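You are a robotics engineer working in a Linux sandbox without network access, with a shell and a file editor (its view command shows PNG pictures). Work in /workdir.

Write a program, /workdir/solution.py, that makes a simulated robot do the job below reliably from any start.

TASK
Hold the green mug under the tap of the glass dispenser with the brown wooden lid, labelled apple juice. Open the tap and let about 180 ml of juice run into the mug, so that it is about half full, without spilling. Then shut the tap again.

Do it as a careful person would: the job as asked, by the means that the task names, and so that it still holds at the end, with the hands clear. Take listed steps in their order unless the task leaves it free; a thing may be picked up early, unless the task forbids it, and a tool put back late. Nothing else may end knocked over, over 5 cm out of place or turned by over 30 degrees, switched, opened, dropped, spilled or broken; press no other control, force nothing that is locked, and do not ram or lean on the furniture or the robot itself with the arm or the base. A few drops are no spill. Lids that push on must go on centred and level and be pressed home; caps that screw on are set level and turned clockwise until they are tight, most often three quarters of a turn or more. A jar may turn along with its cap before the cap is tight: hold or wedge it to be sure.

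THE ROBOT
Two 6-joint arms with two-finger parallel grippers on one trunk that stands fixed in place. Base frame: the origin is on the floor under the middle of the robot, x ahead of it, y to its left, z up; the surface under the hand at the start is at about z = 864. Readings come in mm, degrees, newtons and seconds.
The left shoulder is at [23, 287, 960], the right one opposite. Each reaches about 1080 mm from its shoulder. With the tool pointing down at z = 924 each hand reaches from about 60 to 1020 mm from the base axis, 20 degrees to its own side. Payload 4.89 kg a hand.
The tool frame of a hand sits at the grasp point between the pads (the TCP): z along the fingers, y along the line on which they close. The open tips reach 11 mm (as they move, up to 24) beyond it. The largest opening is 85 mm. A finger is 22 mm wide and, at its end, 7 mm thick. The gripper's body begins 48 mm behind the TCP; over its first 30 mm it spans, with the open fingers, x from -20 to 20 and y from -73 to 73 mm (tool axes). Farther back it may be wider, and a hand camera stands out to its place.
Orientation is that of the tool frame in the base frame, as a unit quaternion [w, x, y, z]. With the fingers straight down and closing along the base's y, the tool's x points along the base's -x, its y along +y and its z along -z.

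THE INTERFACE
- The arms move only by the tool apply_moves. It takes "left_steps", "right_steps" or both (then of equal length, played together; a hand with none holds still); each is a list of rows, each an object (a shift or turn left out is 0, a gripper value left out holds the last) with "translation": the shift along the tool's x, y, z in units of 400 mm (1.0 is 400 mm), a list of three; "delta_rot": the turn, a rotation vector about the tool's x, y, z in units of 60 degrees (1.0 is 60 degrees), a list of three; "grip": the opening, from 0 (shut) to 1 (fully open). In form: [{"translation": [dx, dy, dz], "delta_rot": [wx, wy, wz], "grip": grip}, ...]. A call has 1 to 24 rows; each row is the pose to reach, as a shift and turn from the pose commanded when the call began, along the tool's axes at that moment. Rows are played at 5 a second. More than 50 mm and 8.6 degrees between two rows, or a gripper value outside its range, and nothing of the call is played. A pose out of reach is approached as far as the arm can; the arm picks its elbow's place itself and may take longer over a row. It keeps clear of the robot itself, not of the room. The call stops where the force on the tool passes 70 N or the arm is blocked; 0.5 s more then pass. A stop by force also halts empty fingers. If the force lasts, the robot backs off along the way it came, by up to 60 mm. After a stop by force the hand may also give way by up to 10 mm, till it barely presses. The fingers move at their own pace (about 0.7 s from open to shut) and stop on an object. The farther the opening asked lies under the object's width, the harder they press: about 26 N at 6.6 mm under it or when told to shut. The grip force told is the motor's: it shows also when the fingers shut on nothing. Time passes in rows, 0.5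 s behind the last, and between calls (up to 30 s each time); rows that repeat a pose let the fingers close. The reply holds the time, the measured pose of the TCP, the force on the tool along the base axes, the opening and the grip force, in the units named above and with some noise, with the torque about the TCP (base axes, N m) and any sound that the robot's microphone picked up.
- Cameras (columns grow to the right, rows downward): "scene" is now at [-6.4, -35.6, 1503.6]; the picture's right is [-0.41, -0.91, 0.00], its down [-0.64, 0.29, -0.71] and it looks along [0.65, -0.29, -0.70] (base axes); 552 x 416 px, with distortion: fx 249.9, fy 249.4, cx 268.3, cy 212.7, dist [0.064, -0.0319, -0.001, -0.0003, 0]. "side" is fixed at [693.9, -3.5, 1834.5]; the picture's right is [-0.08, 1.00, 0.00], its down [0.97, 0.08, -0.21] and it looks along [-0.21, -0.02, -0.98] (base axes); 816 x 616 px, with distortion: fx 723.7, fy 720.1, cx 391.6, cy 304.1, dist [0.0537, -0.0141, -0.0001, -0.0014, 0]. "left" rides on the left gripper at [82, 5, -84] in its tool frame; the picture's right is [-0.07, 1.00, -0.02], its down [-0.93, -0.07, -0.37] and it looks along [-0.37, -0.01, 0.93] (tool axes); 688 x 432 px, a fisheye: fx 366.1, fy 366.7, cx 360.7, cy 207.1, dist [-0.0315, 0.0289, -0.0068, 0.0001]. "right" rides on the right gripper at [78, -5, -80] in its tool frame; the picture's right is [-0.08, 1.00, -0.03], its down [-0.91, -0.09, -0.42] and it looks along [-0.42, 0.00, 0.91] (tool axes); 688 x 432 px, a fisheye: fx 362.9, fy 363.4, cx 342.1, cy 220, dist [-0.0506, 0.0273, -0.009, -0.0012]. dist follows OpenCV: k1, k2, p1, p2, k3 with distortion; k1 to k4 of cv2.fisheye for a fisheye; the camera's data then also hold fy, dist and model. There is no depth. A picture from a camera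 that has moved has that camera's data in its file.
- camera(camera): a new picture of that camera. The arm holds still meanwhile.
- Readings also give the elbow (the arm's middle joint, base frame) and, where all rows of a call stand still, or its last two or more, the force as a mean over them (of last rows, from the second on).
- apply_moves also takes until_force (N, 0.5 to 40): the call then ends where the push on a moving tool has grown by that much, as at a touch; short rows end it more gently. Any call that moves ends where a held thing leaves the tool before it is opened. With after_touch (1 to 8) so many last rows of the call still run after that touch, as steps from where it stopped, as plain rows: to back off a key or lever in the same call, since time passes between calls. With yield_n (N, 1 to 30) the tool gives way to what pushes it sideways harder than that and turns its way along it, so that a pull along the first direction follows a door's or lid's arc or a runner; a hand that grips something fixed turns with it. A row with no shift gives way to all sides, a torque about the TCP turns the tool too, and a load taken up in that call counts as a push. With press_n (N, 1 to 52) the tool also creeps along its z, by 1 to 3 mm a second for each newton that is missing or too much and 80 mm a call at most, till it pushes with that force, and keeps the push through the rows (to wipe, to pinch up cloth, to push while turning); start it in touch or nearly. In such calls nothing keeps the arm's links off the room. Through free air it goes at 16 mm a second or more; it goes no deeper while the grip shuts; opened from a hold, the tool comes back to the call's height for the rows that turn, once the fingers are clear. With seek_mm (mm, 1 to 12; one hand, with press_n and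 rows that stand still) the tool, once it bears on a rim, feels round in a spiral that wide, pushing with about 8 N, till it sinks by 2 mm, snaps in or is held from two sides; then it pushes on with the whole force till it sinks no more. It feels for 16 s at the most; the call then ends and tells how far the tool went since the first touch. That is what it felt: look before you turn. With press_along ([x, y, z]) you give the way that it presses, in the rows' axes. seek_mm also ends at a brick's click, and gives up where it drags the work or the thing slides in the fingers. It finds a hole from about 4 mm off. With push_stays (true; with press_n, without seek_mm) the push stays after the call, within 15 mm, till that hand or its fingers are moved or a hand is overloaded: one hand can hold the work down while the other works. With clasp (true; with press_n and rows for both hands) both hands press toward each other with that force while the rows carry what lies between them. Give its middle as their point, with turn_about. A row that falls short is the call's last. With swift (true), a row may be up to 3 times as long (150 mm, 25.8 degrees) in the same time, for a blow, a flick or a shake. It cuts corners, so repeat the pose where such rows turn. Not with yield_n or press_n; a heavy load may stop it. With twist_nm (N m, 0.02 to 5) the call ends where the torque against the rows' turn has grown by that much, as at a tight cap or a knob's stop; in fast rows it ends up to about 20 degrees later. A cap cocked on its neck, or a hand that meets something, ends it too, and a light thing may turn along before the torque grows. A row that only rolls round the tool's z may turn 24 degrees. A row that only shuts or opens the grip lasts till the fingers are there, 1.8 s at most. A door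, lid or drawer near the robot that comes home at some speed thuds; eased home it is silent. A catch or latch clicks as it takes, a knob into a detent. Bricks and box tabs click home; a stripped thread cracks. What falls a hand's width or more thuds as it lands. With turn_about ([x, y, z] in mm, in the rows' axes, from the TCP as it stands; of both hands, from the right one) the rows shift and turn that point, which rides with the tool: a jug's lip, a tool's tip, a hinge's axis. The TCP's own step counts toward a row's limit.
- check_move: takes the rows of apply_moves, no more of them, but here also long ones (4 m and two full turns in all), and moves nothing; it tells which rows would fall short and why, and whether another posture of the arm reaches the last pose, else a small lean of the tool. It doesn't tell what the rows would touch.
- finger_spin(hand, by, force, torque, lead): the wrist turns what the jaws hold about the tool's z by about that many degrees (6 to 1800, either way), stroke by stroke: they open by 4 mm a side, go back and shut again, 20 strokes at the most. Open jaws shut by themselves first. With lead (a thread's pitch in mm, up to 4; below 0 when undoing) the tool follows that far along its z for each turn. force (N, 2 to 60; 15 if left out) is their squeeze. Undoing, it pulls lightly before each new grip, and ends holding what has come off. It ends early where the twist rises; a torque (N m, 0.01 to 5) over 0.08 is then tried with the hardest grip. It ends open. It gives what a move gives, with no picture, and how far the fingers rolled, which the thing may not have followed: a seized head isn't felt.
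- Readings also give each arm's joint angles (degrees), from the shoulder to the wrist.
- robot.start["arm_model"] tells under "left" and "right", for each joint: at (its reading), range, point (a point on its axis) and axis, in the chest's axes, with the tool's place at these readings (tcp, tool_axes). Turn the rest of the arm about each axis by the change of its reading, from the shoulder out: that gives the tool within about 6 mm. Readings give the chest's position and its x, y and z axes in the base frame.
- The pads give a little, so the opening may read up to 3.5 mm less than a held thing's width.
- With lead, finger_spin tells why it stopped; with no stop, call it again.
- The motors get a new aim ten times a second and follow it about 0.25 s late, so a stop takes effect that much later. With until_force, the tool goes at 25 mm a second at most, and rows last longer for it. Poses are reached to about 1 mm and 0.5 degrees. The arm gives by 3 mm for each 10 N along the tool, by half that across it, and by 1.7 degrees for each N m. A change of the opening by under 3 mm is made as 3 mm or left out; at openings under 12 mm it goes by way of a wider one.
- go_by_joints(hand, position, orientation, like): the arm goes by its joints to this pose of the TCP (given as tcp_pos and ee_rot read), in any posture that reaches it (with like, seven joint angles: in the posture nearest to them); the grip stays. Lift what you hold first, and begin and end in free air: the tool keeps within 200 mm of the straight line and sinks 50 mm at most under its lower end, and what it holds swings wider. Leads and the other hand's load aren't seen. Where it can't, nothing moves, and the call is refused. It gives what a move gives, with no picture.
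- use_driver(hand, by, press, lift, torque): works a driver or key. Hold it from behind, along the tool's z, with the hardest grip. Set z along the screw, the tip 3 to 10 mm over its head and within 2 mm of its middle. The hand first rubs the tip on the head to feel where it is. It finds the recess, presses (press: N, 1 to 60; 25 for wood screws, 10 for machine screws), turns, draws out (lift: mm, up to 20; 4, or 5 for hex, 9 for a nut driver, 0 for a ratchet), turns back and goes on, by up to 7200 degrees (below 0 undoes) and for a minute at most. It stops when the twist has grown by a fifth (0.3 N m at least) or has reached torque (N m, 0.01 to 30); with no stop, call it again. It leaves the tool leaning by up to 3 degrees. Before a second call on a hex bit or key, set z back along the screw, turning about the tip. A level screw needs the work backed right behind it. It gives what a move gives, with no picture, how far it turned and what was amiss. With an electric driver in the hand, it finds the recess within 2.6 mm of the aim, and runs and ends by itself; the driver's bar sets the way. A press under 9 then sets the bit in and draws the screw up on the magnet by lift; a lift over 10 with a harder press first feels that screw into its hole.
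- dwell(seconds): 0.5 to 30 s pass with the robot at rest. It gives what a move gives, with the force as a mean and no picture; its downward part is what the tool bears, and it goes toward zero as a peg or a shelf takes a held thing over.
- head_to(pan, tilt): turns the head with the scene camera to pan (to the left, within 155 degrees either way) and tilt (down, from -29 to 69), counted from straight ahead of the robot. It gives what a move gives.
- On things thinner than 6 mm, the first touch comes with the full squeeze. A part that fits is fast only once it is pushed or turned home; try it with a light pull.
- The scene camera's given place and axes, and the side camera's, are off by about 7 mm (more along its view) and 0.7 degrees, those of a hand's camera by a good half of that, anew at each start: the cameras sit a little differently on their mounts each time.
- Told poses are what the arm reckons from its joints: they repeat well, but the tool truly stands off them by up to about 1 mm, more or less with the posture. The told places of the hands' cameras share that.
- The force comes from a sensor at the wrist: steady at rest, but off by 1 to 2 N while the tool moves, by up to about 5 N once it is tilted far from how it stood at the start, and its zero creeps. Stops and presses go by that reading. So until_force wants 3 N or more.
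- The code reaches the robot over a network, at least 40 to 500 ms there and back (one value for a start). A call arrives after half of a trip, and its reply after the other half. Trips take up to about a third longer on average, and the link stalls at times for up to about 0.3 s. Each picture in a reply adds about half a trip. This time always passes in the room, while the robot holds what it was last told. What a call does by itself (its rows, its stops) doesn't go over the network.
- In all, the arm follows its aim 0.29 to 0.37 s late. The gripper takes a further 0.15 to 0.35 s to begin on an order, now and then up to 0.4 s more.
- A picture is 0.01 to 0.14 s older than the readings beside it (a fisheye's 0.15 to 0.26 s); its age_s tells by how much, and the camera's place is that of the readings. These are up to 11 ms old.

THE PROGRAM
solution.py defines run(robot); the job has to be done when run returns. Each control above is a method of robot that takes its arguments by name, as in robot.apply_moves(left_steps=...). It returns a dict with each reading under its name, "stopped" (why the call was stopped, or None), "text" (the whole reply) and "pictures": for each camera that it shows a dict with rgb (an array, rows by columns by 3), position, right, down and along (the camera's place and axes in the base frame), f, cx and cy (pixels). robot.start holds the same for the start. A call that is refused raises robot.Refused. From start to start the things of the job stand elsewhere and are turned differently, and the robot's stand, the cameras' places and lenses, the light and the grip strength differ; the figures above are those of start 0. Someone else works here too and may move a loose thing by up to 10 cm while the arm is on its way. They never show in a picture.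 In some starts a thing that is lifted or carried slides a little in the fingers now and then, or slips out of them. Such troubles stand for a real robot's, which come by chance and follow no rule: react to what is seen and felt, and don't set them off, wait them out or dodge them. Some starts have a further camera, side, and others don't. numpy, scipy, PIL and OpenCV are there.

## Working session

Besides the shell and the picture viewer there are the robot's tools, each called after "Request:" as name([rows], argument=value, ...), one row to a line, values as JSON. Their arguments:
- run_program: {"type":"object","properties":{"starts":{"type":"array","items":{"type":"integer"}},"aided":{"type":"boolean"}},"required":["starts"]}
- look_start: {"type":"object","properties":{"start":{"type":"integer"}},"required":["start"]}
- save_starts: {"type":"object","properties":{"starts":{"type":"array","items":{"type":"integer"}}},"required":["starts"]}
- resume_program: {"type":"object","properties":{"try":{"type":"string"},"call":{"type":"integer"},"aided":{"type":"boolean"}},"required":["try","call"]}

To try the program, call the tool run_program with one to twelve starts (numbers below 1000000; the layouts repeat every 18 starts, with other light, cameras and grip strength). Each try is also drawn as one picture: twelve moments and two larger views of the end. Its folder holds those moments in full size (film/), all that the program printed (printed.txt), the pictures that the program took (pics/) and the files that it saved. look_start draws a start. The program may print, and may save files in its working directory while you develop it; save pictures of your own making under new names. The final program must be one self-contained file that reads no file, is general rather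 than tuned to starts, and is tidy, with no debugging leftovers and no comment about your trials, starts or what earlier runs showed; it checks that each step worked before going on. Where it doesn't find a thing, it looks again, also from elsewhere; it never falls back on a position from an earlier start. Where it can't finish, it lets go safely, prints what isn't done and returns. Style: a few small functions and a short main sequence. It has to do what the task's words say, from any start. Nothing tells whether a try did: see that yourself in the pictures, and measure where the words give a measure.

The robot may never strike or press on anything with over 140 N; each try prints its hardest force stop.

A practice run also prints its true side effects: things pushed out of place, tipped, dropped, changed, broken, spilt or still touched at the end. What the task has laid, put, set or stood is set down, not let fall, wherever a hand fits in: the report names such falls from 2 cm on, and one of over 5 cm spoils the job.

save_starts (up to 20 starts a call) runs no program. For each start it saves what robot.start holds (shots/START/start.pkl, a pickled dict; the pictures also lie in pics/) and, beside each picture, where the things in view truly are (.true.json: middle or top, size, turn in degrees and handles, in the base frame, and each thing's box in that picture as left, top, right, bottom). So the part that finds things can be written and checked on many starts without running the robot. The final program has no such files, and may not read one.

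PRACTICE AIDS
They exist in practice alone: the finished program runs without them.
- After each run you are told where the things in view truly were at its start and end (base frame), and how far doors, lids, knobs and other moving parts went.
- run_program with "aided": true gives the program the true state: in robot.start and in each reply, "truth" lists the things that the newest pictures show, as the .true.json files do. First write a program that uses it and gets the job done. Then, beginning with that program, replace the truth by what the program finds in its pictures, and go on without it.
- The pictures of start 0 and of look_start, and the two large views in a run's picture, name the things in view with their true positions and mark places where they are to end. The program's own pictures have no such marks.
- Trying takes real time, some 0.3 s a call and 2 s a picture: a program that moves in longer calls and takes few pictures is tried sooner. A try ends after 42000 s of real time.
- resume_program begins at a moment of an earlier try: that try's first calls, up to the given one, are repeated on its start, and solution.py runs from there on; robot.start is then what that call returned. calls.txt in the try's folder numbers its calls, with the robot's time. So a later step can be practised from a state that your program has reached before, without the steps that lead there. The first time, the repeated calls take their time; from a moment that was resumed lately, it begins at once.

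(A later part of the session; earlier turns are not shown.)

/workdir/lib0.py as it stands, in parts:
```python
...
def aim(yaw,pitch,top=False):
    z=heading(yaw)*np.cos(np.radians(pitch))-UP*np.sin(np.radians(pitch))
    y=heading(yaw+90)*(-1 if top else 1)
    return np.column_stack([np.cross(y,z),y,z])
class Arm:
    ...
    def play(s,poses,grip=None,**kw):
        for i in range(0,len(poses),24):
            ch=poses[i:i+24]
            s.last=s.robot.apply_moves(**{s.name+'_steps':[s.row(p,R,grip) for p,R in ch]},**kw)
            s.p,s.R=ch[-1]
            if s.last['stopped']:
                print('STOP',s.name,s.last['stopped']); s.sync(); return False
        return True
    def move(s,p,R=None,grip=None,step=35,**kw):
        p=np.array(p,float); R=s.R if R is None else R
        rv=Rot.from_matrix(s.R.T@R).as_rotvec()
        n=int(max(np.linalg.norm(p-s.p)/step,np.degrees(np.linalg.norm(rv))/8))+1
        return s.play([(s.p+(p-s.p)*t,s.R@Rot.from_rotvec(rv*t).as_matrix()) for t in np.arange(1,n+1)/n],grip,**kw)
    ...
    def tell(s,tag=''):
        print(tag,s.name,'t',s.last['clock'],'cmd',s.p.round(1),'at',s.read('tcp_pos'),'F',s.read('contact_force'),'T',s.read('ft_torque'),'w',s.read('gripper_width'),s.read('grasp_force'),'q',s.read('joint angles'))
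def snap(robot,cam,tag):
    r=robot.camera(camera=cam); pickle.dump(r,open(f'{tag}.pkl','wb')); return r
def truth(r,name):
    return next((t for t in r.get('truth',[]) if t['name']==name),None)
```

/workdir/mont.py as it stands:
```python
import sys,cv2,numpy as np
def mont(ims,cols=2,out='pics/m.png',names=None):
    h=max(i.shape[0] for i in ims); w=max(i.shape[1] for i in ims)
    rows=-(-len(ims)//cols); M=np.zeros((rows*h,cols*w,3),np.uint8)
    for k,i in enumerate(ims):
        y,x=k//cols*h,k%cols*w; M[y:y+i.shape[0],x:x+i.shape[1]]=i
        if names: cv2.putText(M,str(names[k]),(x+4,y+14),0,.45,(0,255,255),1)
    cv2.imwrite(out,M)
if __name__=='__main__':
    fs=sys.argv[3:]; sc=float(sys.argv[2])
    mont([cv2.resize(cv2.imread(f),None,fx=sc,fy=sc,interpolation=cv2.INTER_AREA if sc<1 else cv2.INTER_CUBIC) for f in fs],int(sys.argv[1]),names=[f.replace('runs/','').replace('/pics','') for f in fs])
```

View /workdir/pics/m.png

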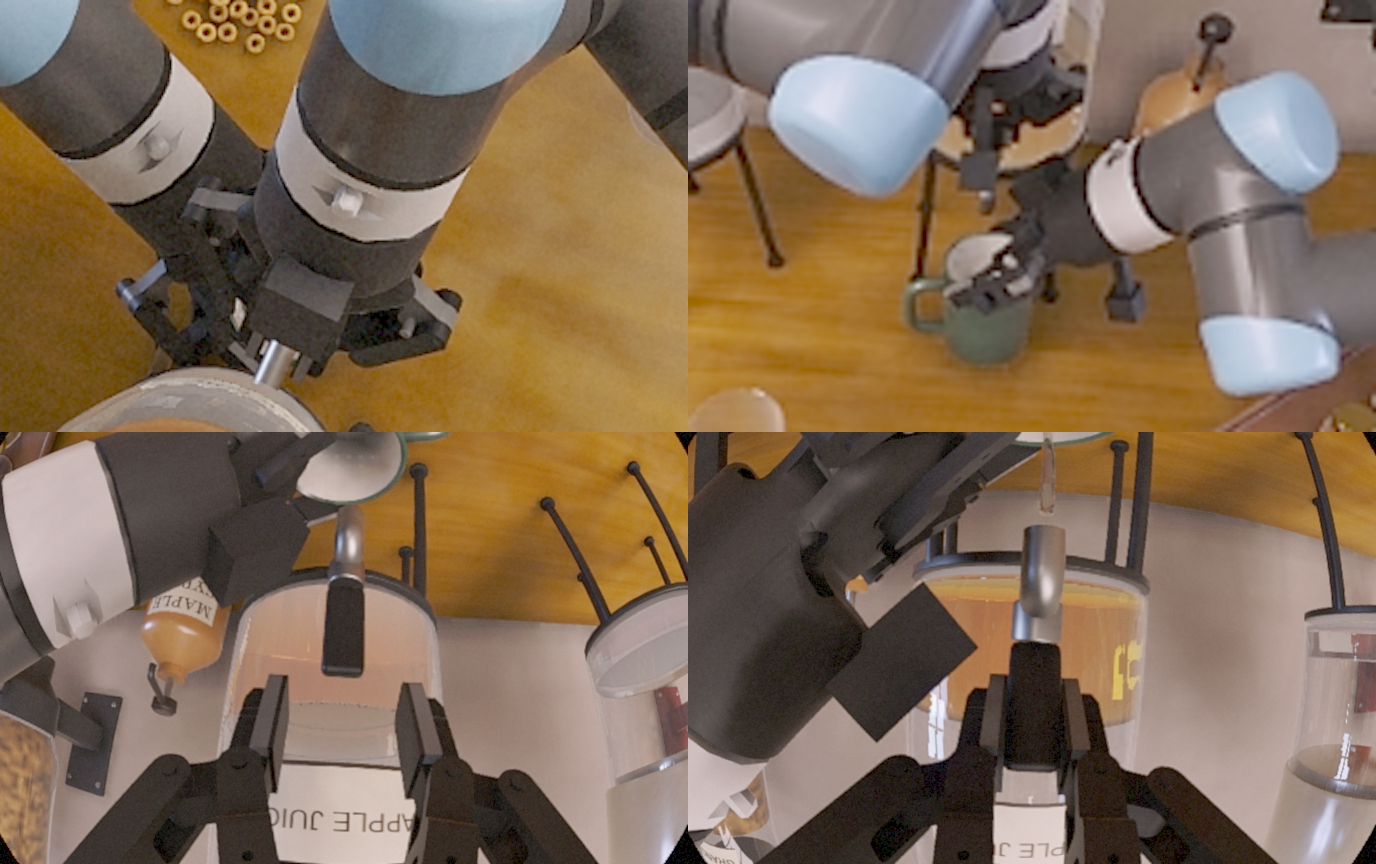

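```bash
cd /workdir; cat > e3.py <<'E'
np.set_printoptions(suppress=True,linewidth=200)
def run(robot):
    L,R=Arm(robot,'left'),Arm(robot,'right')
    def dw(t,tag):
        r=robot.dwell(seconds=t); print(tag,r['clock'],'RF',r.get('right_mean force'),r['right_gripper_width'],r['right_grasp_force'],r['right_tcp_pos'],'LF',r.get('left_mean force'),r['left_gripper_width'],r['left_grasp_force'],(truth(r,'juice dispenser tap') or {}).get('now'),[ (truth(r,'mug') or {}).get(k) for k in ('centre','tilt')]);return r
    mug=np.array([459.3,81.5,944.]); piv=np.array([610,43,1037.])
    L.move([350,350,1280],aim(0,90))
    G=aim(60,40); g=mug-[0,0,22]
    R.move(g-G[:,2]*70+[0,0,60],G); R.move(g-G[:,2]*60); 
    R.move(g,until_force=5); dw(2,'open')
    R.move(g,grip=0); dw(2,'shut')
    R.move(g+[0,0,20],step=5); dw(2,'lift'); dw(4,'lift')
    p0=R.p; p1=np.array([592,38,g[2]+20])
    for t in (.25,.5,.75,1):
        R.move(p0+(p1-p0)*t,aim(60+10*t,40),step=12); dw(1,'carry')
    T=aim(0,70); t=piv+[0,0,35]
    L.move(t-T[:,2]*60+[-60,0,60],T,grip=40); L.move(t+[-40,0,20]); snap(robot,'left','d'); dw(2,'look')
    T=aim(0,60)
    L.move(t,T,until_force=5); dw(2,'pre')
    L.move(t,grip=14); dw(2,'pinch'); dw(2,'pinch')
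    def turn(a0,a1):
        Qs=[Rot.from_rotvec([0,-a,0],degrees=True).as_matrix() for a in np.linspace(a0,a1,int(abs(a1-a0)/8)+2)[1:]]; L.play([(piv+Q@(t-piv),Q@T) for Q in Qs])
    for k in range(2):
        turn(0,40)
        for i in range(3): dw(2,'flow')
        turn(40,0); dw(2,'closed')
        L.move(t,grip=40); dw(2,'free'); L.move(t+[-35,0,10],aim(0,80)); snap(robot,'left',f'z{k}'); dw(2,'free')
        if k==0: L.move(t,T); L.move(t,grip=14)
    R.move(R.p-[0,0,25],until_force=6); R.tell('down'); dw(2,'down');R.move(R.p,grip=85); dw(2,'open'); R.move(R.p-R.R[:,2]*120); 
    L.move(t+[-35,0,0],aim(0,85)); snap(robot,'left',f'z3')
E
cat lib0.py e3.py > solution.py
```

```text
(no output)
```

Request:
run_program(starts=[13,31,49], aided=true)

```text
start 13: the program ran to its end; ended at 111 s after 58 calls; force stops 0; side effects: none; picture: runs/006_start13/film.png
truly, at the start (base frame, mm): mug middle [454.0, 94.0, 898.0], turned 130.0 degrees; granola dispenser crank middle [702.0, -310.0, 1046.0], turned to 0.0 degrees (shut 0.0, open 360.0); granola dispenser lid middle [777.0, -305.0, 1354.0], turned -86.0 degrees; filter upper tank middle [671.0, 345.0, 1183.0], turned -131.0 degrees; water filter tap middle [587.0, 417.0, 1059.0], turned to 0.0 degrees (shut 0.0, open 60.0); juice dispenser tap middle [610.0, 43.0, 1059.0], turned to 0.0 degrees (shut 0.0, open 60.0); mini apricot jam middle [504.0, -272.0, 877.0], turned -64.0 degrees; mini apricot jam middle [467.0, -305.0, 877.0], turned -47.0 degrees; mini honey middle [551.0, -323.0, 877.0], turned -60.0 degrees; mini honey middle [512.0, -357.0, 877.0], turned -22.0 degrees; juice dispenser lid middle [715.0, 43.0, 1224.0], turned -90.0 degrees; mini cherry jam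 middle [456.0, -218.0, 877.0], turned -30.0 degrees; mini cherry jam middle [418.0, -252.0, 877.0], turned -30.0 degrees; water filter middle [650.0, 363.0, 991.0], turned -131.0 degrees; jam tray middle [517.0, -306.0, 862.0], turned -48.0 degrees; mini plum jam middle [600.0, -373.0, 877.0], turned -34.0 degrees
truly, at the end (base frame, mm): mug middle [584.0, 45.0, 898.0], turned 139.0 degrees; juice dispenser tap middle [609.0, 43.0, 1059.0], turned to -0.0 degrees (shut 0.0, open 60.0); juice dispenser middle [688.0, 43.0, 1031.0], turned -90.0 degrees; juice dispenser lid middle [714.0, 43.0, 1224.0], turned -90.0 degrees; mini cherry jam middle [456.0, -218.0, 877.0], turned -30.0 degrees; mini apricot jam middle [504.0, -272.0, 877.0], turned -64.0 degrees; maple syrup pump middle [828.0, -143.0, 1029.0], slid to -0.0 (shut 0.0, open 13.0); mini cherry jam middle [418.0, -252.0, 877.0], turned -30.0 degrees; granola dispenser crank middle [702.0, -310.0, 1046.0], turned to 0.0 degrees (shut 0.0, open 360.0); juice glass middle [388.0, 204.0, 902.0], turned -133.0 degrees; jam tray middle [517.0, -306.0, 862.0], turned -48.0 degrees; mini apricot jam middle [467.0, -305.0, 877.0], turned -47.0 degrees; mini honey middle [551.0, -323.0, 877.0], turned -60.0 degrees; maple syrup crock middle [844.0, -146.0, 923.0], turned -103.0 degrees; water filter middle [650.0, 363.0, 991.0], turned -131.0 degrees; filter upper tank middle [671.0, 345.0, 1183.0], turned -131.0 degrees
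truly, parts that move: granola dispenser crank turns from 0 (shut) to 360 (open) degrees: 0 at the start, 0 to 0 on the way, 0 at the end; water filter tap turns from 0 (shut) to 60 (open) degrees: 0 at the start, 0 to 0 on the way, 0 at the end; juice dispenser tap turns from 0 (shut) to 60 (open) degrees: 0 at the start, 0 to 36.4 on the way, -0 at the end; buffet top drawer slides from 0 (shut) to 380 (open) mm: 0 at the start, 0 to 0 on the way, 0 at the end; maple syrup pump slides from 0 (shut) to 13 (open) mm: -0 at the start, -0 to -0 on the way, -0 at the end
0.19, -1.49, -5.29] 81.2 82.2 [592.5, 38.1, 941.5] LF [-0.14, -0.16, 0.38] 40.0 0.0 0.0 [[584.0, 45.0, 902.0], 0]
pinch 51.5 RF [0.21, -1.53, -5.29] 81.2 82.0 [592.5, 38.1, 941.5] LF [-0.39, 0.2, 0.68] 18.0 29.3 0.0 [[584.0, 45.0, 902.0], 0]
pinch 54.1 RF [0.19, -1.5, -5.26] 81.2 81.5 [592.5, 38.1, 941.5] LF [-0.41, 0.2, 0.62] 18.0 29.2 0.0 [[584.0, 45.0, 902.0], 0]
flow 58.5 RF [0.04, -1.64, -5.63] 81.2 82.3 [592.4, 38.0, 941.5] LF [-0.45, 0.99, 3.17] 18.0 29.8 35.9 [[584.0, 45.0, 902.0], 0]
flow 61.1 RF [0.05, -1.6, -5.89] 81.2 81.8 [592.5, 38.0, 941.4] LF [-0.49, 0.89, 3.37] 18.0 29.5 35.9 [[584.0, 45.0, 902.0], 0]
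flow 63.6 RF [0.08, -1.61, -6.2] 81.2 82.3 [592.5, 38.1, 941.3] LF [-0.48, 0.87, 3.35] 18.0 29.3 35.9 [[584.0, 45.0, 902.0], 0]
closed 68.1 RF [0.25, -1.59, -6.43] 81.2 82.7 [592.4, 38.2, 941.3] LF [-1.62, 2.79, 3.09] 18.0 29.5 -0.0 [[584.0, 46.0, 902.0], 0]
free 72.3 RF [0.25, -1.6, -6.44] 81.2 82.9 [592.5, 38.2, 941.3] LF [-0.07, -0.08, 0.12] 40.3 0.1 0.0 [[584.0, 46.0, 902.0], 0]
free 76.3 RF [0.23, -1.55, -6.44] 81.2 82.8 [592.5, 38.2, 941.3] LF [0.53, 0.07, 0.23] 40.3 0.0 0.0 [[584.0, 46.0, 902.0], 0]
flow 83.4 RF [0.24, -1.48, -6.53] 81.2 82.0 [592.5, 38.1, 941.2] LF [-0.06, 0.25, 2.93] 18.0 31.9 36.3 [[584.0, 45.0, 902.0], 0]
flow 85.9 RF [0.22, -1.47, -6.82] 81.2 82.6 [592.5, 38.1, 941.2] LF [-0.22, 0.23, 2.99] 18.0 32.4 36.4 [[584.0, 45.0, 902.0], 0]
flow 88.5 RF [0.23, -1.49, -7.13] 81.2 82.4 [592.6, 37.9, 941.3] LF [-0.21, 0.28, 2.95] 18.0 32.6 36.4 [[585.0, 45.0, 902.0], 0]
closed 93.0 RF [0.21, -1.51, -7.41] 81.2 82.7 [592.6, 38.0, 941.3] LF [-2.5, 0.71, 3.49] 18.0 31.7 0.0 [[585.0, 45.0, 902.0], 0]
free 97.0 RF [0.19, -1.51, -7.43] 81.2 82.5 [592.6, 38.1, 941.2] LF [-0.2, -0.18, 0.25] 40.3 0.0 -0.0 [[585.0, 46.0, 902.0], 0]
free 100.9 RF [0.2, -1.51, -7.39] 81.2 82.7 [592.6, 38.1, 941.2] LF [0.25, 0.29, 0.04] 40.3 0.1 -0.0 [[585.0, 46.0, 902.0], 0]
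STOP right stopped in row 1 (right hand): the force on the tool changed by as much as was asked; the commanded pose now lies on the row's line, as far along as the tool got
down right t 102.1 cmd [591.9  37.8 937.7] at [591.9  37.8 937.7] F [ 0.  -1.5 -4.7] T [0.12 0.07 0.01] w 81.2 82.6 q [ 17.   27.8   0.  112.2 175.5  52.3 -40.6]
down 104.7 RF [0.15, -1.63, -5.03] 81.2 82.7 [591.9, 37.9, 937.7] LF [0.32, -0.06, 0.08] 40.3 0.1 -0.0 [[584.0, 45.0, 898.0], 0]
open 108.5 RF [0.27, -1.45, -0.47] 85.1 0.1 [591.9, 37.9, 937.7] LF [0.32, -0.1, 0.08] 40.3 0.0 -0.0 [[584.0, 45.0, 898.0], 0]

start 31: the program ran to its end; ended at 116 s after 58 calls; force stops 0; side effects: none; picture: runs/006_start31/film.png
truly, at the start (base frame, mm): mug middle [454.0, 94.0, 898.0], turned 130.0 degrees; granola dispenser crank middle [702.0, -310.0, 1046.0], turned to 0.0 degrees (shut 0.0, open 360.0); granola dispenser lid middle [777.0, -305.0, 1354.0], turned -86.0 degrees; filter upper tank middle [671.0, 345.0, 1183.0], turned -131.0 degrees; water filter tap middle [587.0, 417.0, 1059.0], turned to 0.0 degrees (shut 0.0, open 60.0); juice dispenser tap middle [610.0, 43.0, 1059.0], turned to 0.0 degrees (shut 0.0, open 60.0); juice dispenser lid middle [715.0, 43.0, 1224.0], turned -90.0 degrees; mini apricot jam middle [504.0, -272.0, 877.0], turned -64.0 degrees; mini apricot jam middle [467.0, -305.0, 877.0], turned -47.0 degrees; mini honey middle [551.0, -323.0, 877.0], turned -60.0 degrees; mini honey middle [512.0, -357.0, 877.0], turned -22.0 degrees; mini cherry jam middle [456.0, -218.0, 877.0], turned -30.0 degrees; mini cherry jam middle [418.0, -252.0, 877.0], turned -30.0 degrees; water filter middle [650.0, 363.0, 991.0], turned -131.0 degrees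; jam tray middle [517.0, -306.0, 862.0], turned -48.0 degrees; mini plum jam middle [600.0, -373.0, 877.0], turned -34.0 degrees
truly, at the end (base frame, mm): mug middle [583.0, 46.0, 898.0], turned 142.0 degrees; juice dispenser tap middle [608.0, 43.0, 1059.0], turned to 0.0 degrees (shut 0.0, open 60.0); juice dispenser middle [687.0, 43.0, 1031.0], turned -90.0 degrees; juice dispenser lid middle [711.0, 42.0, 1224.0], turned -88.0 degrees; mini cherry jam middle [456.0, -218.0, 877.0], turned -30.0 degrees; mini apricot jam middle [504.0, -272.0, 877.0], turned -64.0 degrees; maple syrup pump middle [828.0, -143.0, 1029.0], slid to -0.0 (shut 0.0, open 13.0); mini cherry jam middle [418.0, -252.0, 877.0], turned -30.0 degrees; granola dispenser crank middle [702.0, -310.0, 1046.0], turned to 0.0 degrees (shut 0.0, open 360.0); juice glass middle [388.0, 204.0, 902.0], turned -133.0 degrees; jam tray middle [517.0, -306.0, 862.0], turned -48.0 degrees; mini apricot jam middle [467.0, -305.0, 877.0], turned -47.0 degrees; mini honey middle [551.0, -323.0, 877.0], turned -60.0 degrees; maple syrup crock middle [844.0, -146.0, 923.0], turned -103.0 degrees; water filter middle [650.0, 363.0, 991.0], turned -131.0 degrees; filter upper tank middle [671.0, 345.0, 1183.0], turned -131.0 degrees
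truly, parts that move: granola dispenser crank turns from 0 (shut) to 360 (open) degrees: 0 at the start, 0 to 0 on the way, 0 at the end; water filter tap turns from 0 (shut) to 60 (open) degrees: 0 at the start, 0 to 0 on the way, 0 at the end; juice dispenser tap turns from 0 (shut) to 60 (open) degrees: 0 at the start, 0 to 38.8 on the way, 0 at the end; buffet top drawer slides from 0 (shut) to 380 (open) mm: 0 at the start, 0 to 0 on the way, 0 at the end; maple syrup pump slides from 0 (shut) to 13 (open) mm: -0 at the start, -0 to -0 on the way, -0 at the end
 898.0], 0]
pre 50.6 RF [1.08, 1.45, 4.34] 81.5 90.0 [592.0, 37.7, 943.5] LF [-0.83, 0.7, 0.53] 40.3 0.1 0.0 [[582.0, 46.0, 898.0], 0]
pinch 55.3 RF [1.08, 1.38, 4.41] 81.5 89.3 [592.1, 37.7, 943.5] LF [-0.3, 0.68, 0.66] 17.9 43.4 0.0 [[583.0, 46.0, 898.0], 0]
pinch 57.8 RF [0.89, 1.29, 4.36] 81.5 90.2 [592.1, 37.7, 943.5] LF [-0.33, 0.66, 0.64] 17.9 43.3 0.0 [[582.0, 46.0, 898.0], 0]
flow 62.4 RF [0.98, 1.34, 4.23] 81.5 89.8 [592.0, 37.7, 943.5] LF [-4.36, -1.15, 1.88] 17.9 43.3 38.4 [[582.0, 46.0, 898.0], 0]
flow 64.9 RF [1.12, 1.3, 4.05] 81.5 89.8 [592.1, 37.6, 943.5] LF [-4.52, -0.57, 1.88] 17.9 43.4 38.2 [[583.0, 46.0, 898.0], 0]
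flow 67.5 RF [0.9, 1.36, 3.95] 81.5 89.8 [592.0, 37.7, 943.5] LF [-4.19, -0.56, 1.87] 17.9 43.5 38.1 [[582.0, 46.0, 898.0], 0]
closed 72.1 RF [1.03, 1.22, 3.78] 81.5 89.6 [592.0, 37.7, 943.5] LF [-4.02, -0.84, 0.61] 17.9 42.8 0.0 [[582.0, 46.0, 898.0], 0]
free 76.5 RF [0.9, 1.23, 3.89] 81.5 89.6 [592.0, 37.8, 943.5] LF [-1.02, 0.77, 0.58] 40.3 0.1 0.1 [[582.0, 46.0, 898.0], 0]
free 80.5 RF [0.98, 1.34, 4.18] 81.5 90.3 [592.1, 37.7, 943.5] LF [-0.08, 0.21, 0.02] 40.3 0.2 0.1 [[583.0, 46.0, 898.0], 0]
flow 88.5 RF [1.0, 1.12, 3.74] 81.5 89.8 [592.0, 37.6, 943.5] LF [-3.99, -2.2, 2.48] 17.9 43.7 38.7 [[582.0, 46.0, 898.0], 0]
flow 91.1 RF [0.88, 1.19, 3.85] 81.5 89.9 [592.1, 37.6, 943.5] LF [-3.86, -1.82, 1.87] 17.9 43.6 38.6 [[583.0, 46.0, 898.0], 0]
flow 93.6 RF [0.83, 1.31, 3.65] 81.5 90.6 [592.0, 37.6, 943.5] LF [-3.56, -1.72, 1.85] 17.9 43.9 38.5 [[582.0, 46.0, 898.0], 0]
closed 98.2 RF [0.94, 1.12, 3.76] 81.5 89.7 [592.0, 37.7, 943.5] LF [-3.92, -0.34, 0.55] 17.9 43.8 -0.0 [[582.0, 46.0, 898.0], 0]
free 102.1 RF [0.73, 1.16, 3.84] 81.5 89.6 [592.1, 37.7, 943.5] LF [-1.03, 0.59, 0.62] 40.3 0.2 0.0 [[583.0, 46.0, 898.0], 0]
free 106.2 RF [0.75, 1.16, 3.95] 81.5 89.8 [592.1, 37.7, 943.5] LF [0.08, 0.28, 0.03] 40.3 0.1 0.0 [[583.0, 46.0, 898.0], 0]
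STOP right stopped in row 1 (right hand): the force on the tool changed by as much as was asked; the commanded pose now lies on the row's line, as far along as the tool got
down right t 107.2 cmd [591.9  37.6 943.5] at [591.9  37.6 943.5] F [ 0.8  0.3 -2.9] T [ 0.04 -0.03  0.06] w 81.5 89.8 q [ 16.9  27.3   0.  112.4 176.   51.9 -40.2]
down 109.7 RF [0.95, 1.36, -3.38] 81.5 89.6 [592.1, 37.7, 943.8] LF [0.16, 0.24, 0.01] 40.3 0.1 0.0 [[583.0, 46.0, 898.0], 1]
open 113.5 RF [0.74, 1.14, -0.18] 85.1 0.1 [592.3, 38.0, 943.4] LF [0.14, 0.25, 0.01] 40.3 0.2 0.0 [[583.0, 46.0, 898.0], 0]

start 49: the program ran to its end; ended at 112 s after 58 calls; force stops 0; side effects: none; picture: runs/006_start49/film.png
truly, at the start (base frame, mm): mug middle [454.0, 94.0, 898.0], turned 130.0 degrees; granola dispenser crank middle [702.0, -310.0, 1046.0], turned to 0.0 degrees (shut 0.0, open 360.0); filter upper tank middle [671.0, 345.0, 1183.0], turned -131.0 degrees; juice dispenser tap middle [610.0, 43.0, 1059.0], turned to 0.0 degrees (shut 0.0, open 60.0); water filter tap middle [587.0, 417.0, 1059.0], turned to 0.0 degrees (shut 0.0, open 60.0); juice dispenser lid middle [715.0, 43.0, 1224.0], turned -90.0 degrees; juice glass middle [388.0, 204.0, 902.0], turned -133.0 degrees; water filter middle [650.0, 363.0, 991.0], turned -131.0 degrees; mini apricot jam middle [504.0, -272.0, 877.0], turned -64.0 degrees; mini apricot jam middle [467.0, -305.0, 877.0], turned -47.0 degrees; mini honey middle [551.0, -323.0, 877.0], turned -60.0 degrees; mini honey middle [512.0, -357.0, 877.0], turned -22.0 degrees; mini cherry jam middle [456.0, -218.0, 877.0], turned -30.0 degrees; mini cherry jam middle [418.0, -252.0, 877.0], turned -30.0 degrees; juice glass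 middle [380.0, 312.0, 902.0], turned -134.0 degrees; jam tray middle [517.0, -306.0, 862.0], turned -48.0 degrees
truly, at the end (base frame, mm): mug middle [584.0, 50.0, 898.0], turned 140.0 degrees; juice dispenser tap middle [606.0, 43.0, 1059.0], turned to 4.2 degrees (shut 0.0, open 60.0); juice dispenser middle [686.0, 43.0, 1031.0], turned -90.0 degrees; juice dispenser lid middle [711.0, 42.0, 1224.0], turned -90.0 degrees; mini cherry jam middle [456.0, -218.0, 877.0], turned -30.0 degrees; mini apricot jam middle [504.0, -272.0, 877.0], turned -64.0 degrees; mini cherry jam middle [418.0, -252.0, 877.0], turned -30.0 degrees; maple syrup pump middle [828.0, -143.0, 1029.0], slid to -0.0 (shut 0.0, open 13.0); jam tray middle [517.0, -306.0, 862.0], turned -48.0 degrees; mini apricot jam middle [467.0, -305.0, 877.0], turned -47.0 degrees; mini honey middle [551.0, -323.0, 877.0], turned -60.0 degrees; granola dispenser crank middle [702.0, -310.0, 1046.0], turned to 0.0 degrees (shut 0.0, open 360.0); juice glass middle [388.0, 204.0, 902.0], turned -133.0 degrees; maple syrup crock middle [844.0, -146.0, 923.0], turned -103.0 degrees; water filter middle [650.0, 363.0, 991.0], turned -131.0 degrees; filter upper tank middle [671.0, 345.0, 1183.0], turned -131.0 degrees
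truly, parts that move: granola dispenser crank turns from 0 (shut) to 360 (open) degrees: 0 at the start, 0 to 0 on the way, 0 at the end; juice dispenser tap turns from 0 (shut) to 60 (open) degrees: 0 at the start, 0 to 26.4 on the way, 4.2 at the end; water filter tap turns from 0 (shut) to 60 (open) degrees: 0 at the start, 0 to 0 on the way, 0 at the end; buffet top drawer slides from 0 (shut) to 380 (open) mm: 0 at the start, 0 to 0 on the way, 0 at the end; maple syrup pump slides from 0 (shut) to 13 (open) mm: -0 at the start, -0 to -0 on the way, -0 at the end
3 RF [-1.63, 0.71, -4.8] 80.7 45.9 [591.8, 37.9, 941.6] LF [0.51, 0.76, -0.66] 40.6 0.1 0.0 [[584.0, 50.0, 918.0], 0]
pinch 51.7 RF [-1.59, 0.72, -4.8] 80.7 46.5 [591.8, 37.9, 941.7] LF [0.26, 0.81, -0.47] 17.9 18.6 0.0 [[584.0, 50.0, 918.0], 0]
pinch 54.2 RF [-1.56, 0.73, -4.8] 80.7 45.9 [591.8, 37.9, 941.7] LF [0.2, 0.8, -0.5] 17.9 18.7 -0.0 [[584.0, 50.0, 918.0], 0]
flow 58.6 RF [-1.45, 0.7, -5.09] 80.7 46.1 [591.9, 37.8, 941.5] LF [7.23, 2.48, 0.04] 17.9 18.6 24.6 [[585.0, 50.0, 918.0], 0]
flow 61.2 RF [-1.45, 0.72, -5.26] 80.7 45.7 [591.9, 37.9, 941.4] LF [7.0, 2.56, -0.03] 17.9 18.3 24.7 [[585.0, 50.0, 918.0], 0]
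flow 63.7 RF [-1.45, 0.74, -5.43] 80.7 46.4 [591.9, 37.9, 941.4] LF [6.78, 2.55, -0.06] 17.9 18.6 24.8 [[585.0, 50.0, 918.0], 0]
closed 68.1 RF [-1.48, 0.66, -5.9] 80.7 46.1 [591.8, 37.8, 941.6] LF [-3.48, 0.68, -0.34] 17.9 18.1 0.0 [[584.0, 50.0, 918.0], 0]
free 72.3 RF [-1.43, 0.67, -5.87] 80.7 45.9 [591.8, 37.9, 941.5] LF [0.78, 0.95, -1.19] 39.8 0.0 -0.0 [[584.0, 50.0, 918.0], 0]
free 76.2 RF [-1.45, 0.65, -5.86] 80.7 46.6 [591.8, 37.9, 941.5] LF [0.68, 0.36, -1.02] 39.8 0.1 -0.0 [[584.0, 50.0, 918.0], 0]
flow 83.3 RF [-1.33, 0.65, -5.84] 80.7 46.2 [591.9, 37.9, 941.4] LF [7.15, 2.96, 2.58] 17.9 19.0 26.3 [[585.0, 50.0, 918.0], 0]
flow 85.9 RF [-1.35, 0.69, -6.04] 80.7 46.8 [591.9, 37.9, 941.3] LF [6.84, 3.04, 2.58] 17.9 18.7 26.3 [[585.0, 50.0, 917.0], 0]
flow 88.4 RF [-1.37, 0.69, -6.29] 80.7 45.9 [591.9, 37.9, 941.3] LF [6.53, 3.12, 2.61] 17.9 18.3 26.4 [[585.0, 50.0, 917.0], 0]
closed 92.8 RF [-1.36, 0.71, -6.5] 80.7 46.8 [591.7, 38.0, 941.4] LF [-3.14, 2.19, 1.94] 17.9 18.5 4.2 [[584.0, 50.0, 918.0], 0]
free 97.7 RF [-1.36, 0.71, -6.54] 80.7 46.3 [591.8, 37.9, 941.3] LF [0.58, 0.95, -0.87] 39.8 0.1 4.2 [[585.0, 50.0, 917.0], 0]
free 101.5 RF [-1.33, 0.7, -6.57] 80.7 46.2 [591.9, 37.9, 941.3] LF [0.71, 0.17, -0.59] 39.8 0.0 4.2 [[585.0, 50.0, 917.0], 0]
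STOP right stopped in row 1 (right hand): the force on the tool changed by as much as was asked; the commanded pose now lies on the row's line, as far along as the tool got
down right t 103.4 cmd [591.7  37.7 921.8] at [591.7  37.7 921.8] F [-1.6  1.3 -2.9] T [-0.25 -0.13 -0.05] w 80.7 46.6 q [ 16.9  29.7   0.  112.8 178.3  52.  -40.3]
down 105.9 RF [-1.34, 0.74, -4.77] 80.7 46.4 [591.9, 37.6, 921.8] LF [0.71, 0.16, -0.48] 39.8 0.0 4.2 [[585.0, 50.0, 898.0], 0]
open 109.9 RF [-1.34, 0.59, -1.0] 85.0 0.0 [592.0, 37.9, 922.0] LF [0.71, 0.1, -0.48] 39.8 0.1 4.2 [[584.0, 50.0, 898.0], 0]
```

```bash
cd /workdir; for s in 13 31 49; do head -9 runs/006_start$s/printed.txt | sed 's/LF.*\[\[/[[/'; done; ls runs/006_start*/pics/*.png | grep -v 000_ | xargs python3 mont.py 4 0.7
```

```text
open 11.2 RF [0.76, -1.53, -0.28] 85.1 0.1 [458.9, 81.7, 922.2] [[454.0, 94.0, 898.0], 0]
shut 15.8 RF [0.71, -1.6, 0.11] 80.8 80.4 [458.9, 81.7, 922.4] [[455.0, 95.0, 898.0], 0]
lift 20.0 RF [0.83, -1.37, -5.67] 81.5 83.8 [458.9, 81.2, 941.8] [[453.0, 91.0, 903.0], 0]
lift 24.6 RF [0.83, -1.38, -5.68] 81.5 83.5 [458.9, 81.2, 941.8] [[453.0, 91.0, 903.0], 0]
carry 27.4 RF [0.27, -1.31, -5.5] 81.5 83.8 [492.8, 70.5, 941.9] [[486.0, 80.0, 903.0], 0]
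carry 30.2 RF [0.2, -1.44, -5.41] 81.5 83.7 [525.5, 59.7, 942.0] [[518.0, 68.0, 903.0], 0]
carry 33.0 RF [-0.03, -1.17, -5.45] 81.5 83.8 [558.5, 48.7, 941.6] [[551.0, 57.0, 903.0], 0]
carry 35.8 RF [-0.4, -1.57, -5.13] 81.2 81.7 [592.4, 37.6, 941.6] [[584.0, 45.0, 902.0], 0]
look 42.5 RF [0.21, -1.4, -5.27] 81.2 82.3 [592.5, 38.0, 941.5] [[585.0, 45.0, 902.0], 0]
open 11.9 RF [0.57, 0.63, 0.46] 85.1 0.0 [459.0, 81.8, 921.3] [[454.0, 94.0, 898.0], 0]
shut 16.7 RF [0.89, 1.18, 0.88] 80.9 87.3 [458.9, 81.8, 921.6] [[454.0, 95.0, 898.0], 0]
lift 21.9 RF [0.89, 1.02, -4.55] 81.5 85.1 [459.4, 82.2, 941.5] [[453.0, 94.0, 900.0], 0]
lift 26.4 RF [0.88, 1.07, -4.59] 81.5 85.6 [459.4, 82.2, 941.5] [[453.0, 94.0, 900.0], 0]
carry 29.4 RF [0.61, 1.52, -3.99] 81.5 85.7 [492.6, 70.7, 941.6] [[485.0, 83.0, 900.0], 0]
carry 32.6 RF [0.89, 1.19, 2.44] 81.5 89.4 [525.8, 59.4, 943.6] [[517.0, 68.0, 898.0], 0]
carry 35.5 RF [0.67, 1.5, 3.44] 81.5 89.7 [558.8, 48.6, 943.6] [[549.0, 57.0, 898.0], 0]
carry 38.5 RF [0.77, 1.32, 4.46] 81.5 89.8 [591.6, 37.5, 943.5] [[582.0, 46.0, 898.0], 0]
look 45.5 RF [1.0, 1.23, 4.12] 81.5 89.3 [592.1, 37.6, 943.5] [[583.0, 46.0, 898.0], 0]
open 11.2 RF [-1.36, 0.86, -0.87] 85.0 0.1 [459.6, 81.3, 921.7] [[454.0, 94.0, 898.0], 0]
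shut 15.6 RF [-1.41, 0.67, -0.37] 80.7 46.0 [459.5, 81.3, 921.8] [[454.0, 95.0, 898.0], 0]
lift 19.8 RF [-1.44, 0.67, -5.51] 80.7 46.0 [459.6, 81.7, 941.4] [[455.0, 95.0, 918.0], 0]
lift 24.4 RF [-1.46, 0.66, -5.51] 80.7 46.2 [459.6, 81.7, 941.4] [[455.0, 95.0, 918.0], 0]
carry 27.2 RF [-1.69, 0.86, -5.09] 80.7 46.1 [492.2, 70.5, 942.3] [[487.0, 83.0, 918.0], 0]
carry 30.0 RF [-1.88, 0.7, -5.16] 80.7 46.0 [525.6, 59.1, 942.0] [[519.0, 72.0, 918.0], 0]
carry 32.8 RF [-1.59, 0.79, -5.03] 80.7 46.1 [558.6, 48.9, 941.6] [[552.0, 61.0, 918.0], 0]
carry 35.6 RF [-1.78, 0.76, -5.07] 80.7 45.9 [591.8, 37.8, 941.7] [[584.0, 50.0, 918.0], 0]
look 42.3 RF [-1.54, 0.85, -5.0] 80.7 45.9 [591.8, 37.8, 941.6] [[584.0, 50.0, 918.0], 0]
```

View /workdir/pics/m.png

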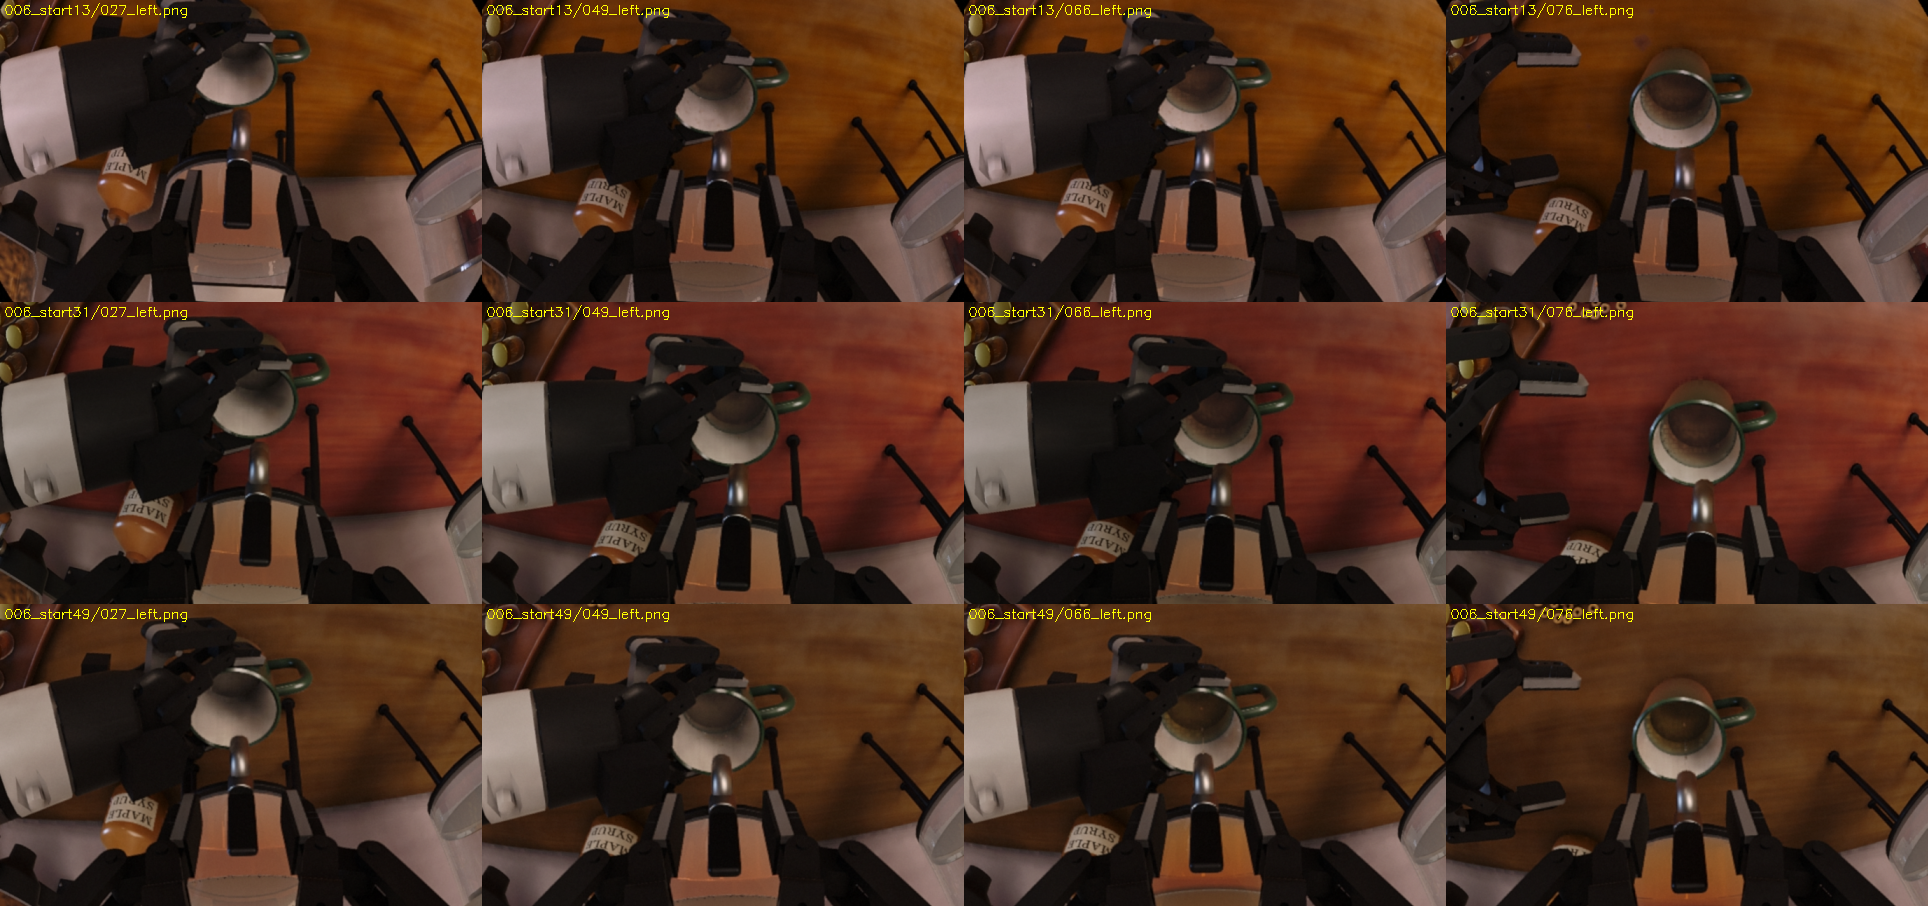

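```bash
cd /workdir; cat >> lib0.py <<'E'
import builtins
np.set_printoptions(suppress=True,linewidth=200)
def print(*a):
    with open('log.txt','a') as f: builtins.print(*a,file=f)
E
cat > e4.py <<'E'
def run(robot):
    L,R=Arm(robot,'left'),Arm(robot,'right')
    def dw(t,tag):
        r=robot.dwell(seconds=t); print(tag,r['clock'],'RF',r.get('right_mean force'),r['right_gripper_width'],r['right_grasp_force'],r['right_tcp_pos'],[ (truth(r,'mug') or {}).get(k) for k in ('centre','tilt','yaw')]);return r
    L.move([350,350,1280],aim(0,90))
    for grip,dest in ((76,[560,0]),(70,[460,80]),(0,[560,0])):
        m=truth(dw(.5,'start'),'mug'); mug=np.array(m['centre'])-Rot.from_euler('z',m['yaw'],degrees=True).apply([13,-4,0])+[0,0,46]
        G=aim(60,40); g=mug-[0,0,23]
        R.move(g-G[:,2]*70+[0,0,60],G); R.move(g-G[:,2]*60); 
        R.move(g,until_force=5); dw(1,'open')
        R.move(g,grip=grip); dw(1,f'shut{grip}')
        for h in (10,20,30): R.move(g+[0,0,h],step=5); dw(1,'lift')
        p0=R.p; p1=np.array([*dest,g[2]+30])
        for t in (.33,.66,1):
            R.move(p0+(p1-p0)*t,step=12); dw(1,'carry')
        R.move(R.p-[0,0,35],until_force=3); R.move(R.p,grip=85); R.move(R.p-R.R[:,2]*60); 
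E
cat lib0.py e4.py > solution.py
```

```text
(no output)
```

Request:
run_program(starts=[13,31], aided=true)

```text
start 13: the program ran to its end; ended at 101 s after 67 calls; force stops 0; side effects: none; picture: runs/007_start13/film.png
truly, at the start (base frame, mm): mug middle [454.0, 94.0, 898.0], turned 130.0 degrees; granola dispenser crank middle [702.0, -310.0, 1046.0], turned to 0.0 degrees (shut 0.0, open 360.0); granola dispenser lid middle [777.0, -305.0, 1354.0], turned -86.0 degrees; filter upper tank middle [671.0, 345.0, 1183.0], turned -131.0 degrees; water filter tap middle [587.0, 417.0, 1059.0], turned to 0.0 degrees (shut 0.0, open 60.0); juice dispenser tap middle [610.0, 43.0, 1059.0], turned to 0.0 degrees (shut 0.0, open 60.0); mini apricot jam middle [504.0, -272.0, 877.0], turned -64.0 degrees; mini apricot jam middle [467.0, -305.0, 877.0], turned -47.0 degrees; mini honey middle [551.0, -323.0, 877.0], turned -60.0 degrees; mini honey middle [512.0, -357.0, 877.0], turned -22.0 degrees; juice dispenser lid middle [715.0, 43.0, 1224.0], turned -90.0 degrees; mini cherry jam middle [456.0, -218.0, 877.0], turned -30.0 degrees; mini cherry jam middle [418.0, -252.0, 877.0], turned -30.0 degrees; water filter middle [650.0, 363.0, 991.0], turned -131.0 degrees; jam tray middle [517.0, -306.0, 862.0], turned -48.0 degrees; mini plum jam middle [600.0, -373.0, 877.0], turned -34.0 degrees
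truly, at the end (base frame, mm): mug middle [554.0, 9.0, 898.0], turned 122.0 degrees; juice dispenser tap middle [610.0, 43.0, 1059.0], turned to 0.0 degrees (shut 0.0, open 60.0); juice dispenser middle [688.0, 43.0, 1031.0], turned -90.0 degrees; mini cherry jam middle [456.0, -218.0, 877.0], turned -30.0 degrees; mini apricot jam middle [504.0, -272.0, 877.0], turned -64.0 degrees; mini cherry jam middle [418.0, -252.0, 877.0], turned -30.0 degrees; mini apricot jam middle [467.0, -305.0, 877.0], turned -47.0 degrees; jam tray middle [517.0, -306.0, 862.0], turned -48.0 degrees; juice glass middle [388.0, 204.0, 902.0], turned -133.0 degrees; mini honey middle [551.0, -323.0, 877.0], turned -60.0 degrees; juice dispenser lid middle [715.0, 43.0, 1224.0], turned -90.0 degrees; maple syrup pump middle [828.0, -143.0, 1029.0], slid to -0.0 (shut 0.0, open 13.0); granola dispenser crank middle [702.0, -310.0, 1046.0], turned to 0.0 degrees (shut 0.0, open 360.0); water filter tap middle [587.0, 417.0, 1059.0], turned to 0.0 degrees (shut 0.0, open 60.0); maple syrup crock middle [844.0, -146.0, 923.0], turned -103.0 degrees; mini honey middle [512.0, -357.0, 877.0], turned -22.0 degrees
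truly, parts that move: granola dispenser crank turns from 0 (shut) to 360 (open) degrees: 0 at the start, 0 to 0 on the way, 0 at the end; water filter tap turns from 0 (shut) to 60 (open) degrees: 0 at the start, 0 to 0 on the way, 0 at the end; juice dispenser tap turns from 0 (shut) to 60 (open) degrees: 0 at the start, 0 to 0 on the way, 0 at the end; buffet top drawer slides from 0 (shut) to 380 (open) mm: 0 at the start, 0 to 0 on the way, 0 at the end; maple syrup pump slides from 0 (shut) to 13 (open) mm: -0 at the start, -0 to -0 on the way, -0 at the end

start 31: the program ran to its end; ended at 107 s after 67 calls; force stops 0; side effects: none; picture: runs/007_start31/film.png
truly, at the start (base frame, mm): mug middle [454.0, 94.0, 898.0], turned 130.0 degrees; granola dispenser crank middle [702.0, -310.0, 1046.0], turned to 0.0 degrees (shut 0.0, open 360.0); granola dispenser lid middle [777.0, -305.0, 1354.0], turned -86.0 degrees; filter upper tank middle [671.0, 345.0, 1183.0], turned -131.0 degrees; water filter tap middle [587.0, 417.0, 1059.0], turned to 0.0 degrees (shut 0.0, open 60.0); juice dispenser tap middle [610.0, 43.0, 1059.0], turned to 0.0 degrees (shut 0.0, open 60.0); juice dispenser lid middle [715.0, 43.0, 1224.0], turned -90.0 degrees; mini apricot jam middle [504.0, -272.0, 877.0], turned -64.0 degrees; mini apricot jam middle [467.0, -305.0, 877.0], turned -47.0 degrees; mini honey middle [551.0, -323.0, 877.0], turned -60.0 degrees; mini honey middle [512.0, -357.0, 877.0], turned -22.0 degrees; mini cherry jam middle [456.0, -218.0, 877.0], turned -30.0 degrees; mini cherry jam middle [418.0, -252.0, 877.0], turned -30.0 degrees; water filter middle [650.0, 363.0, 991.0], turned -131.0 degrees; jam tray middle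 [517.0, -306.0, 862.0], turned -48.0 degrees; mini plum jam middle [600.0, -373.0, 877.0], turned -34.0 degrees
truly, at the end (base frame, mm): mug middle [554.0, 13.0, 898.0], turned 134.0 degrees; juice dispenser tap middle [610.0, 43.0, 1059.0], turned to 0.0 degrees (shut 0.0, open 60.0); mini cherry jam middle [456.0, -218.0, 877.0], turned -30.0 degrees; juice dispenser middle [688.0, 43.0, 1031.0], turned -90.0 degrees; mini apricot jam middle [504.0, -272.0, 877.0], turned -64.0 degrees; mini cherry jam middle [418.0, -252.0, 877.0], turned -30.0 degrees; jam tray middle [517.0, -306.0, 862.0], turned -48.0 degrees; mini apricot jam middle [467.0, -305.0, 877.0], turned -47.0 degrees; juice glass middle [388.0, 204.0, 902.0], turned -133.0 degrees; mini honey middle [551.0, -323.0, 877.0], turned -60.0 degrees; maple syrup pump middle [828.0, -143.0, 1029.0], slid to -0.0 (shut 0.0, open 13.0); juice dispenser lid middle [715.0, 43.0, 1224.0], turned -90.0 degrees; granola dispenser crank middle [702.0, -310.0, 1046.0], turned to 0.0 degrees (shut 0.0, open 360.0); mini honey middle [512.0, -357.0, 877.0], turned -22.0 degrees; maple syrup crock middle [844.0, -146.0, 923.0], turned -103.0 degrees; water filter tap middle [587.0, 417.0, 1059.0], turned to 0.0 degrees (shut 0.0, open 60.0)
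truly, parts that move: granola dispenser crank turns from 0 (shut) to 360 (open) degrees: 0 at the start, 0 to 0 on the way, 0 at the end; water filter tap turns from 0 (shut) to 60 (open) degrees: 0 at the start, 0 to 0 on the way, 0 at the end; juice dispenser tap turns from 0 (shut) to 60 (open) degrees: 0 at the start, 0 to 0 on the way, 0 at the end; buffet top drawer slides from 0 (shut) to 380 (open) mm: 0 at the start, 0 to 0 on the way, 0 at the end; maple syrup pump slides from 0 (shut) to 13 (open) mm: -0 at the start, -0 to -0 on the way, -0 at the end
```

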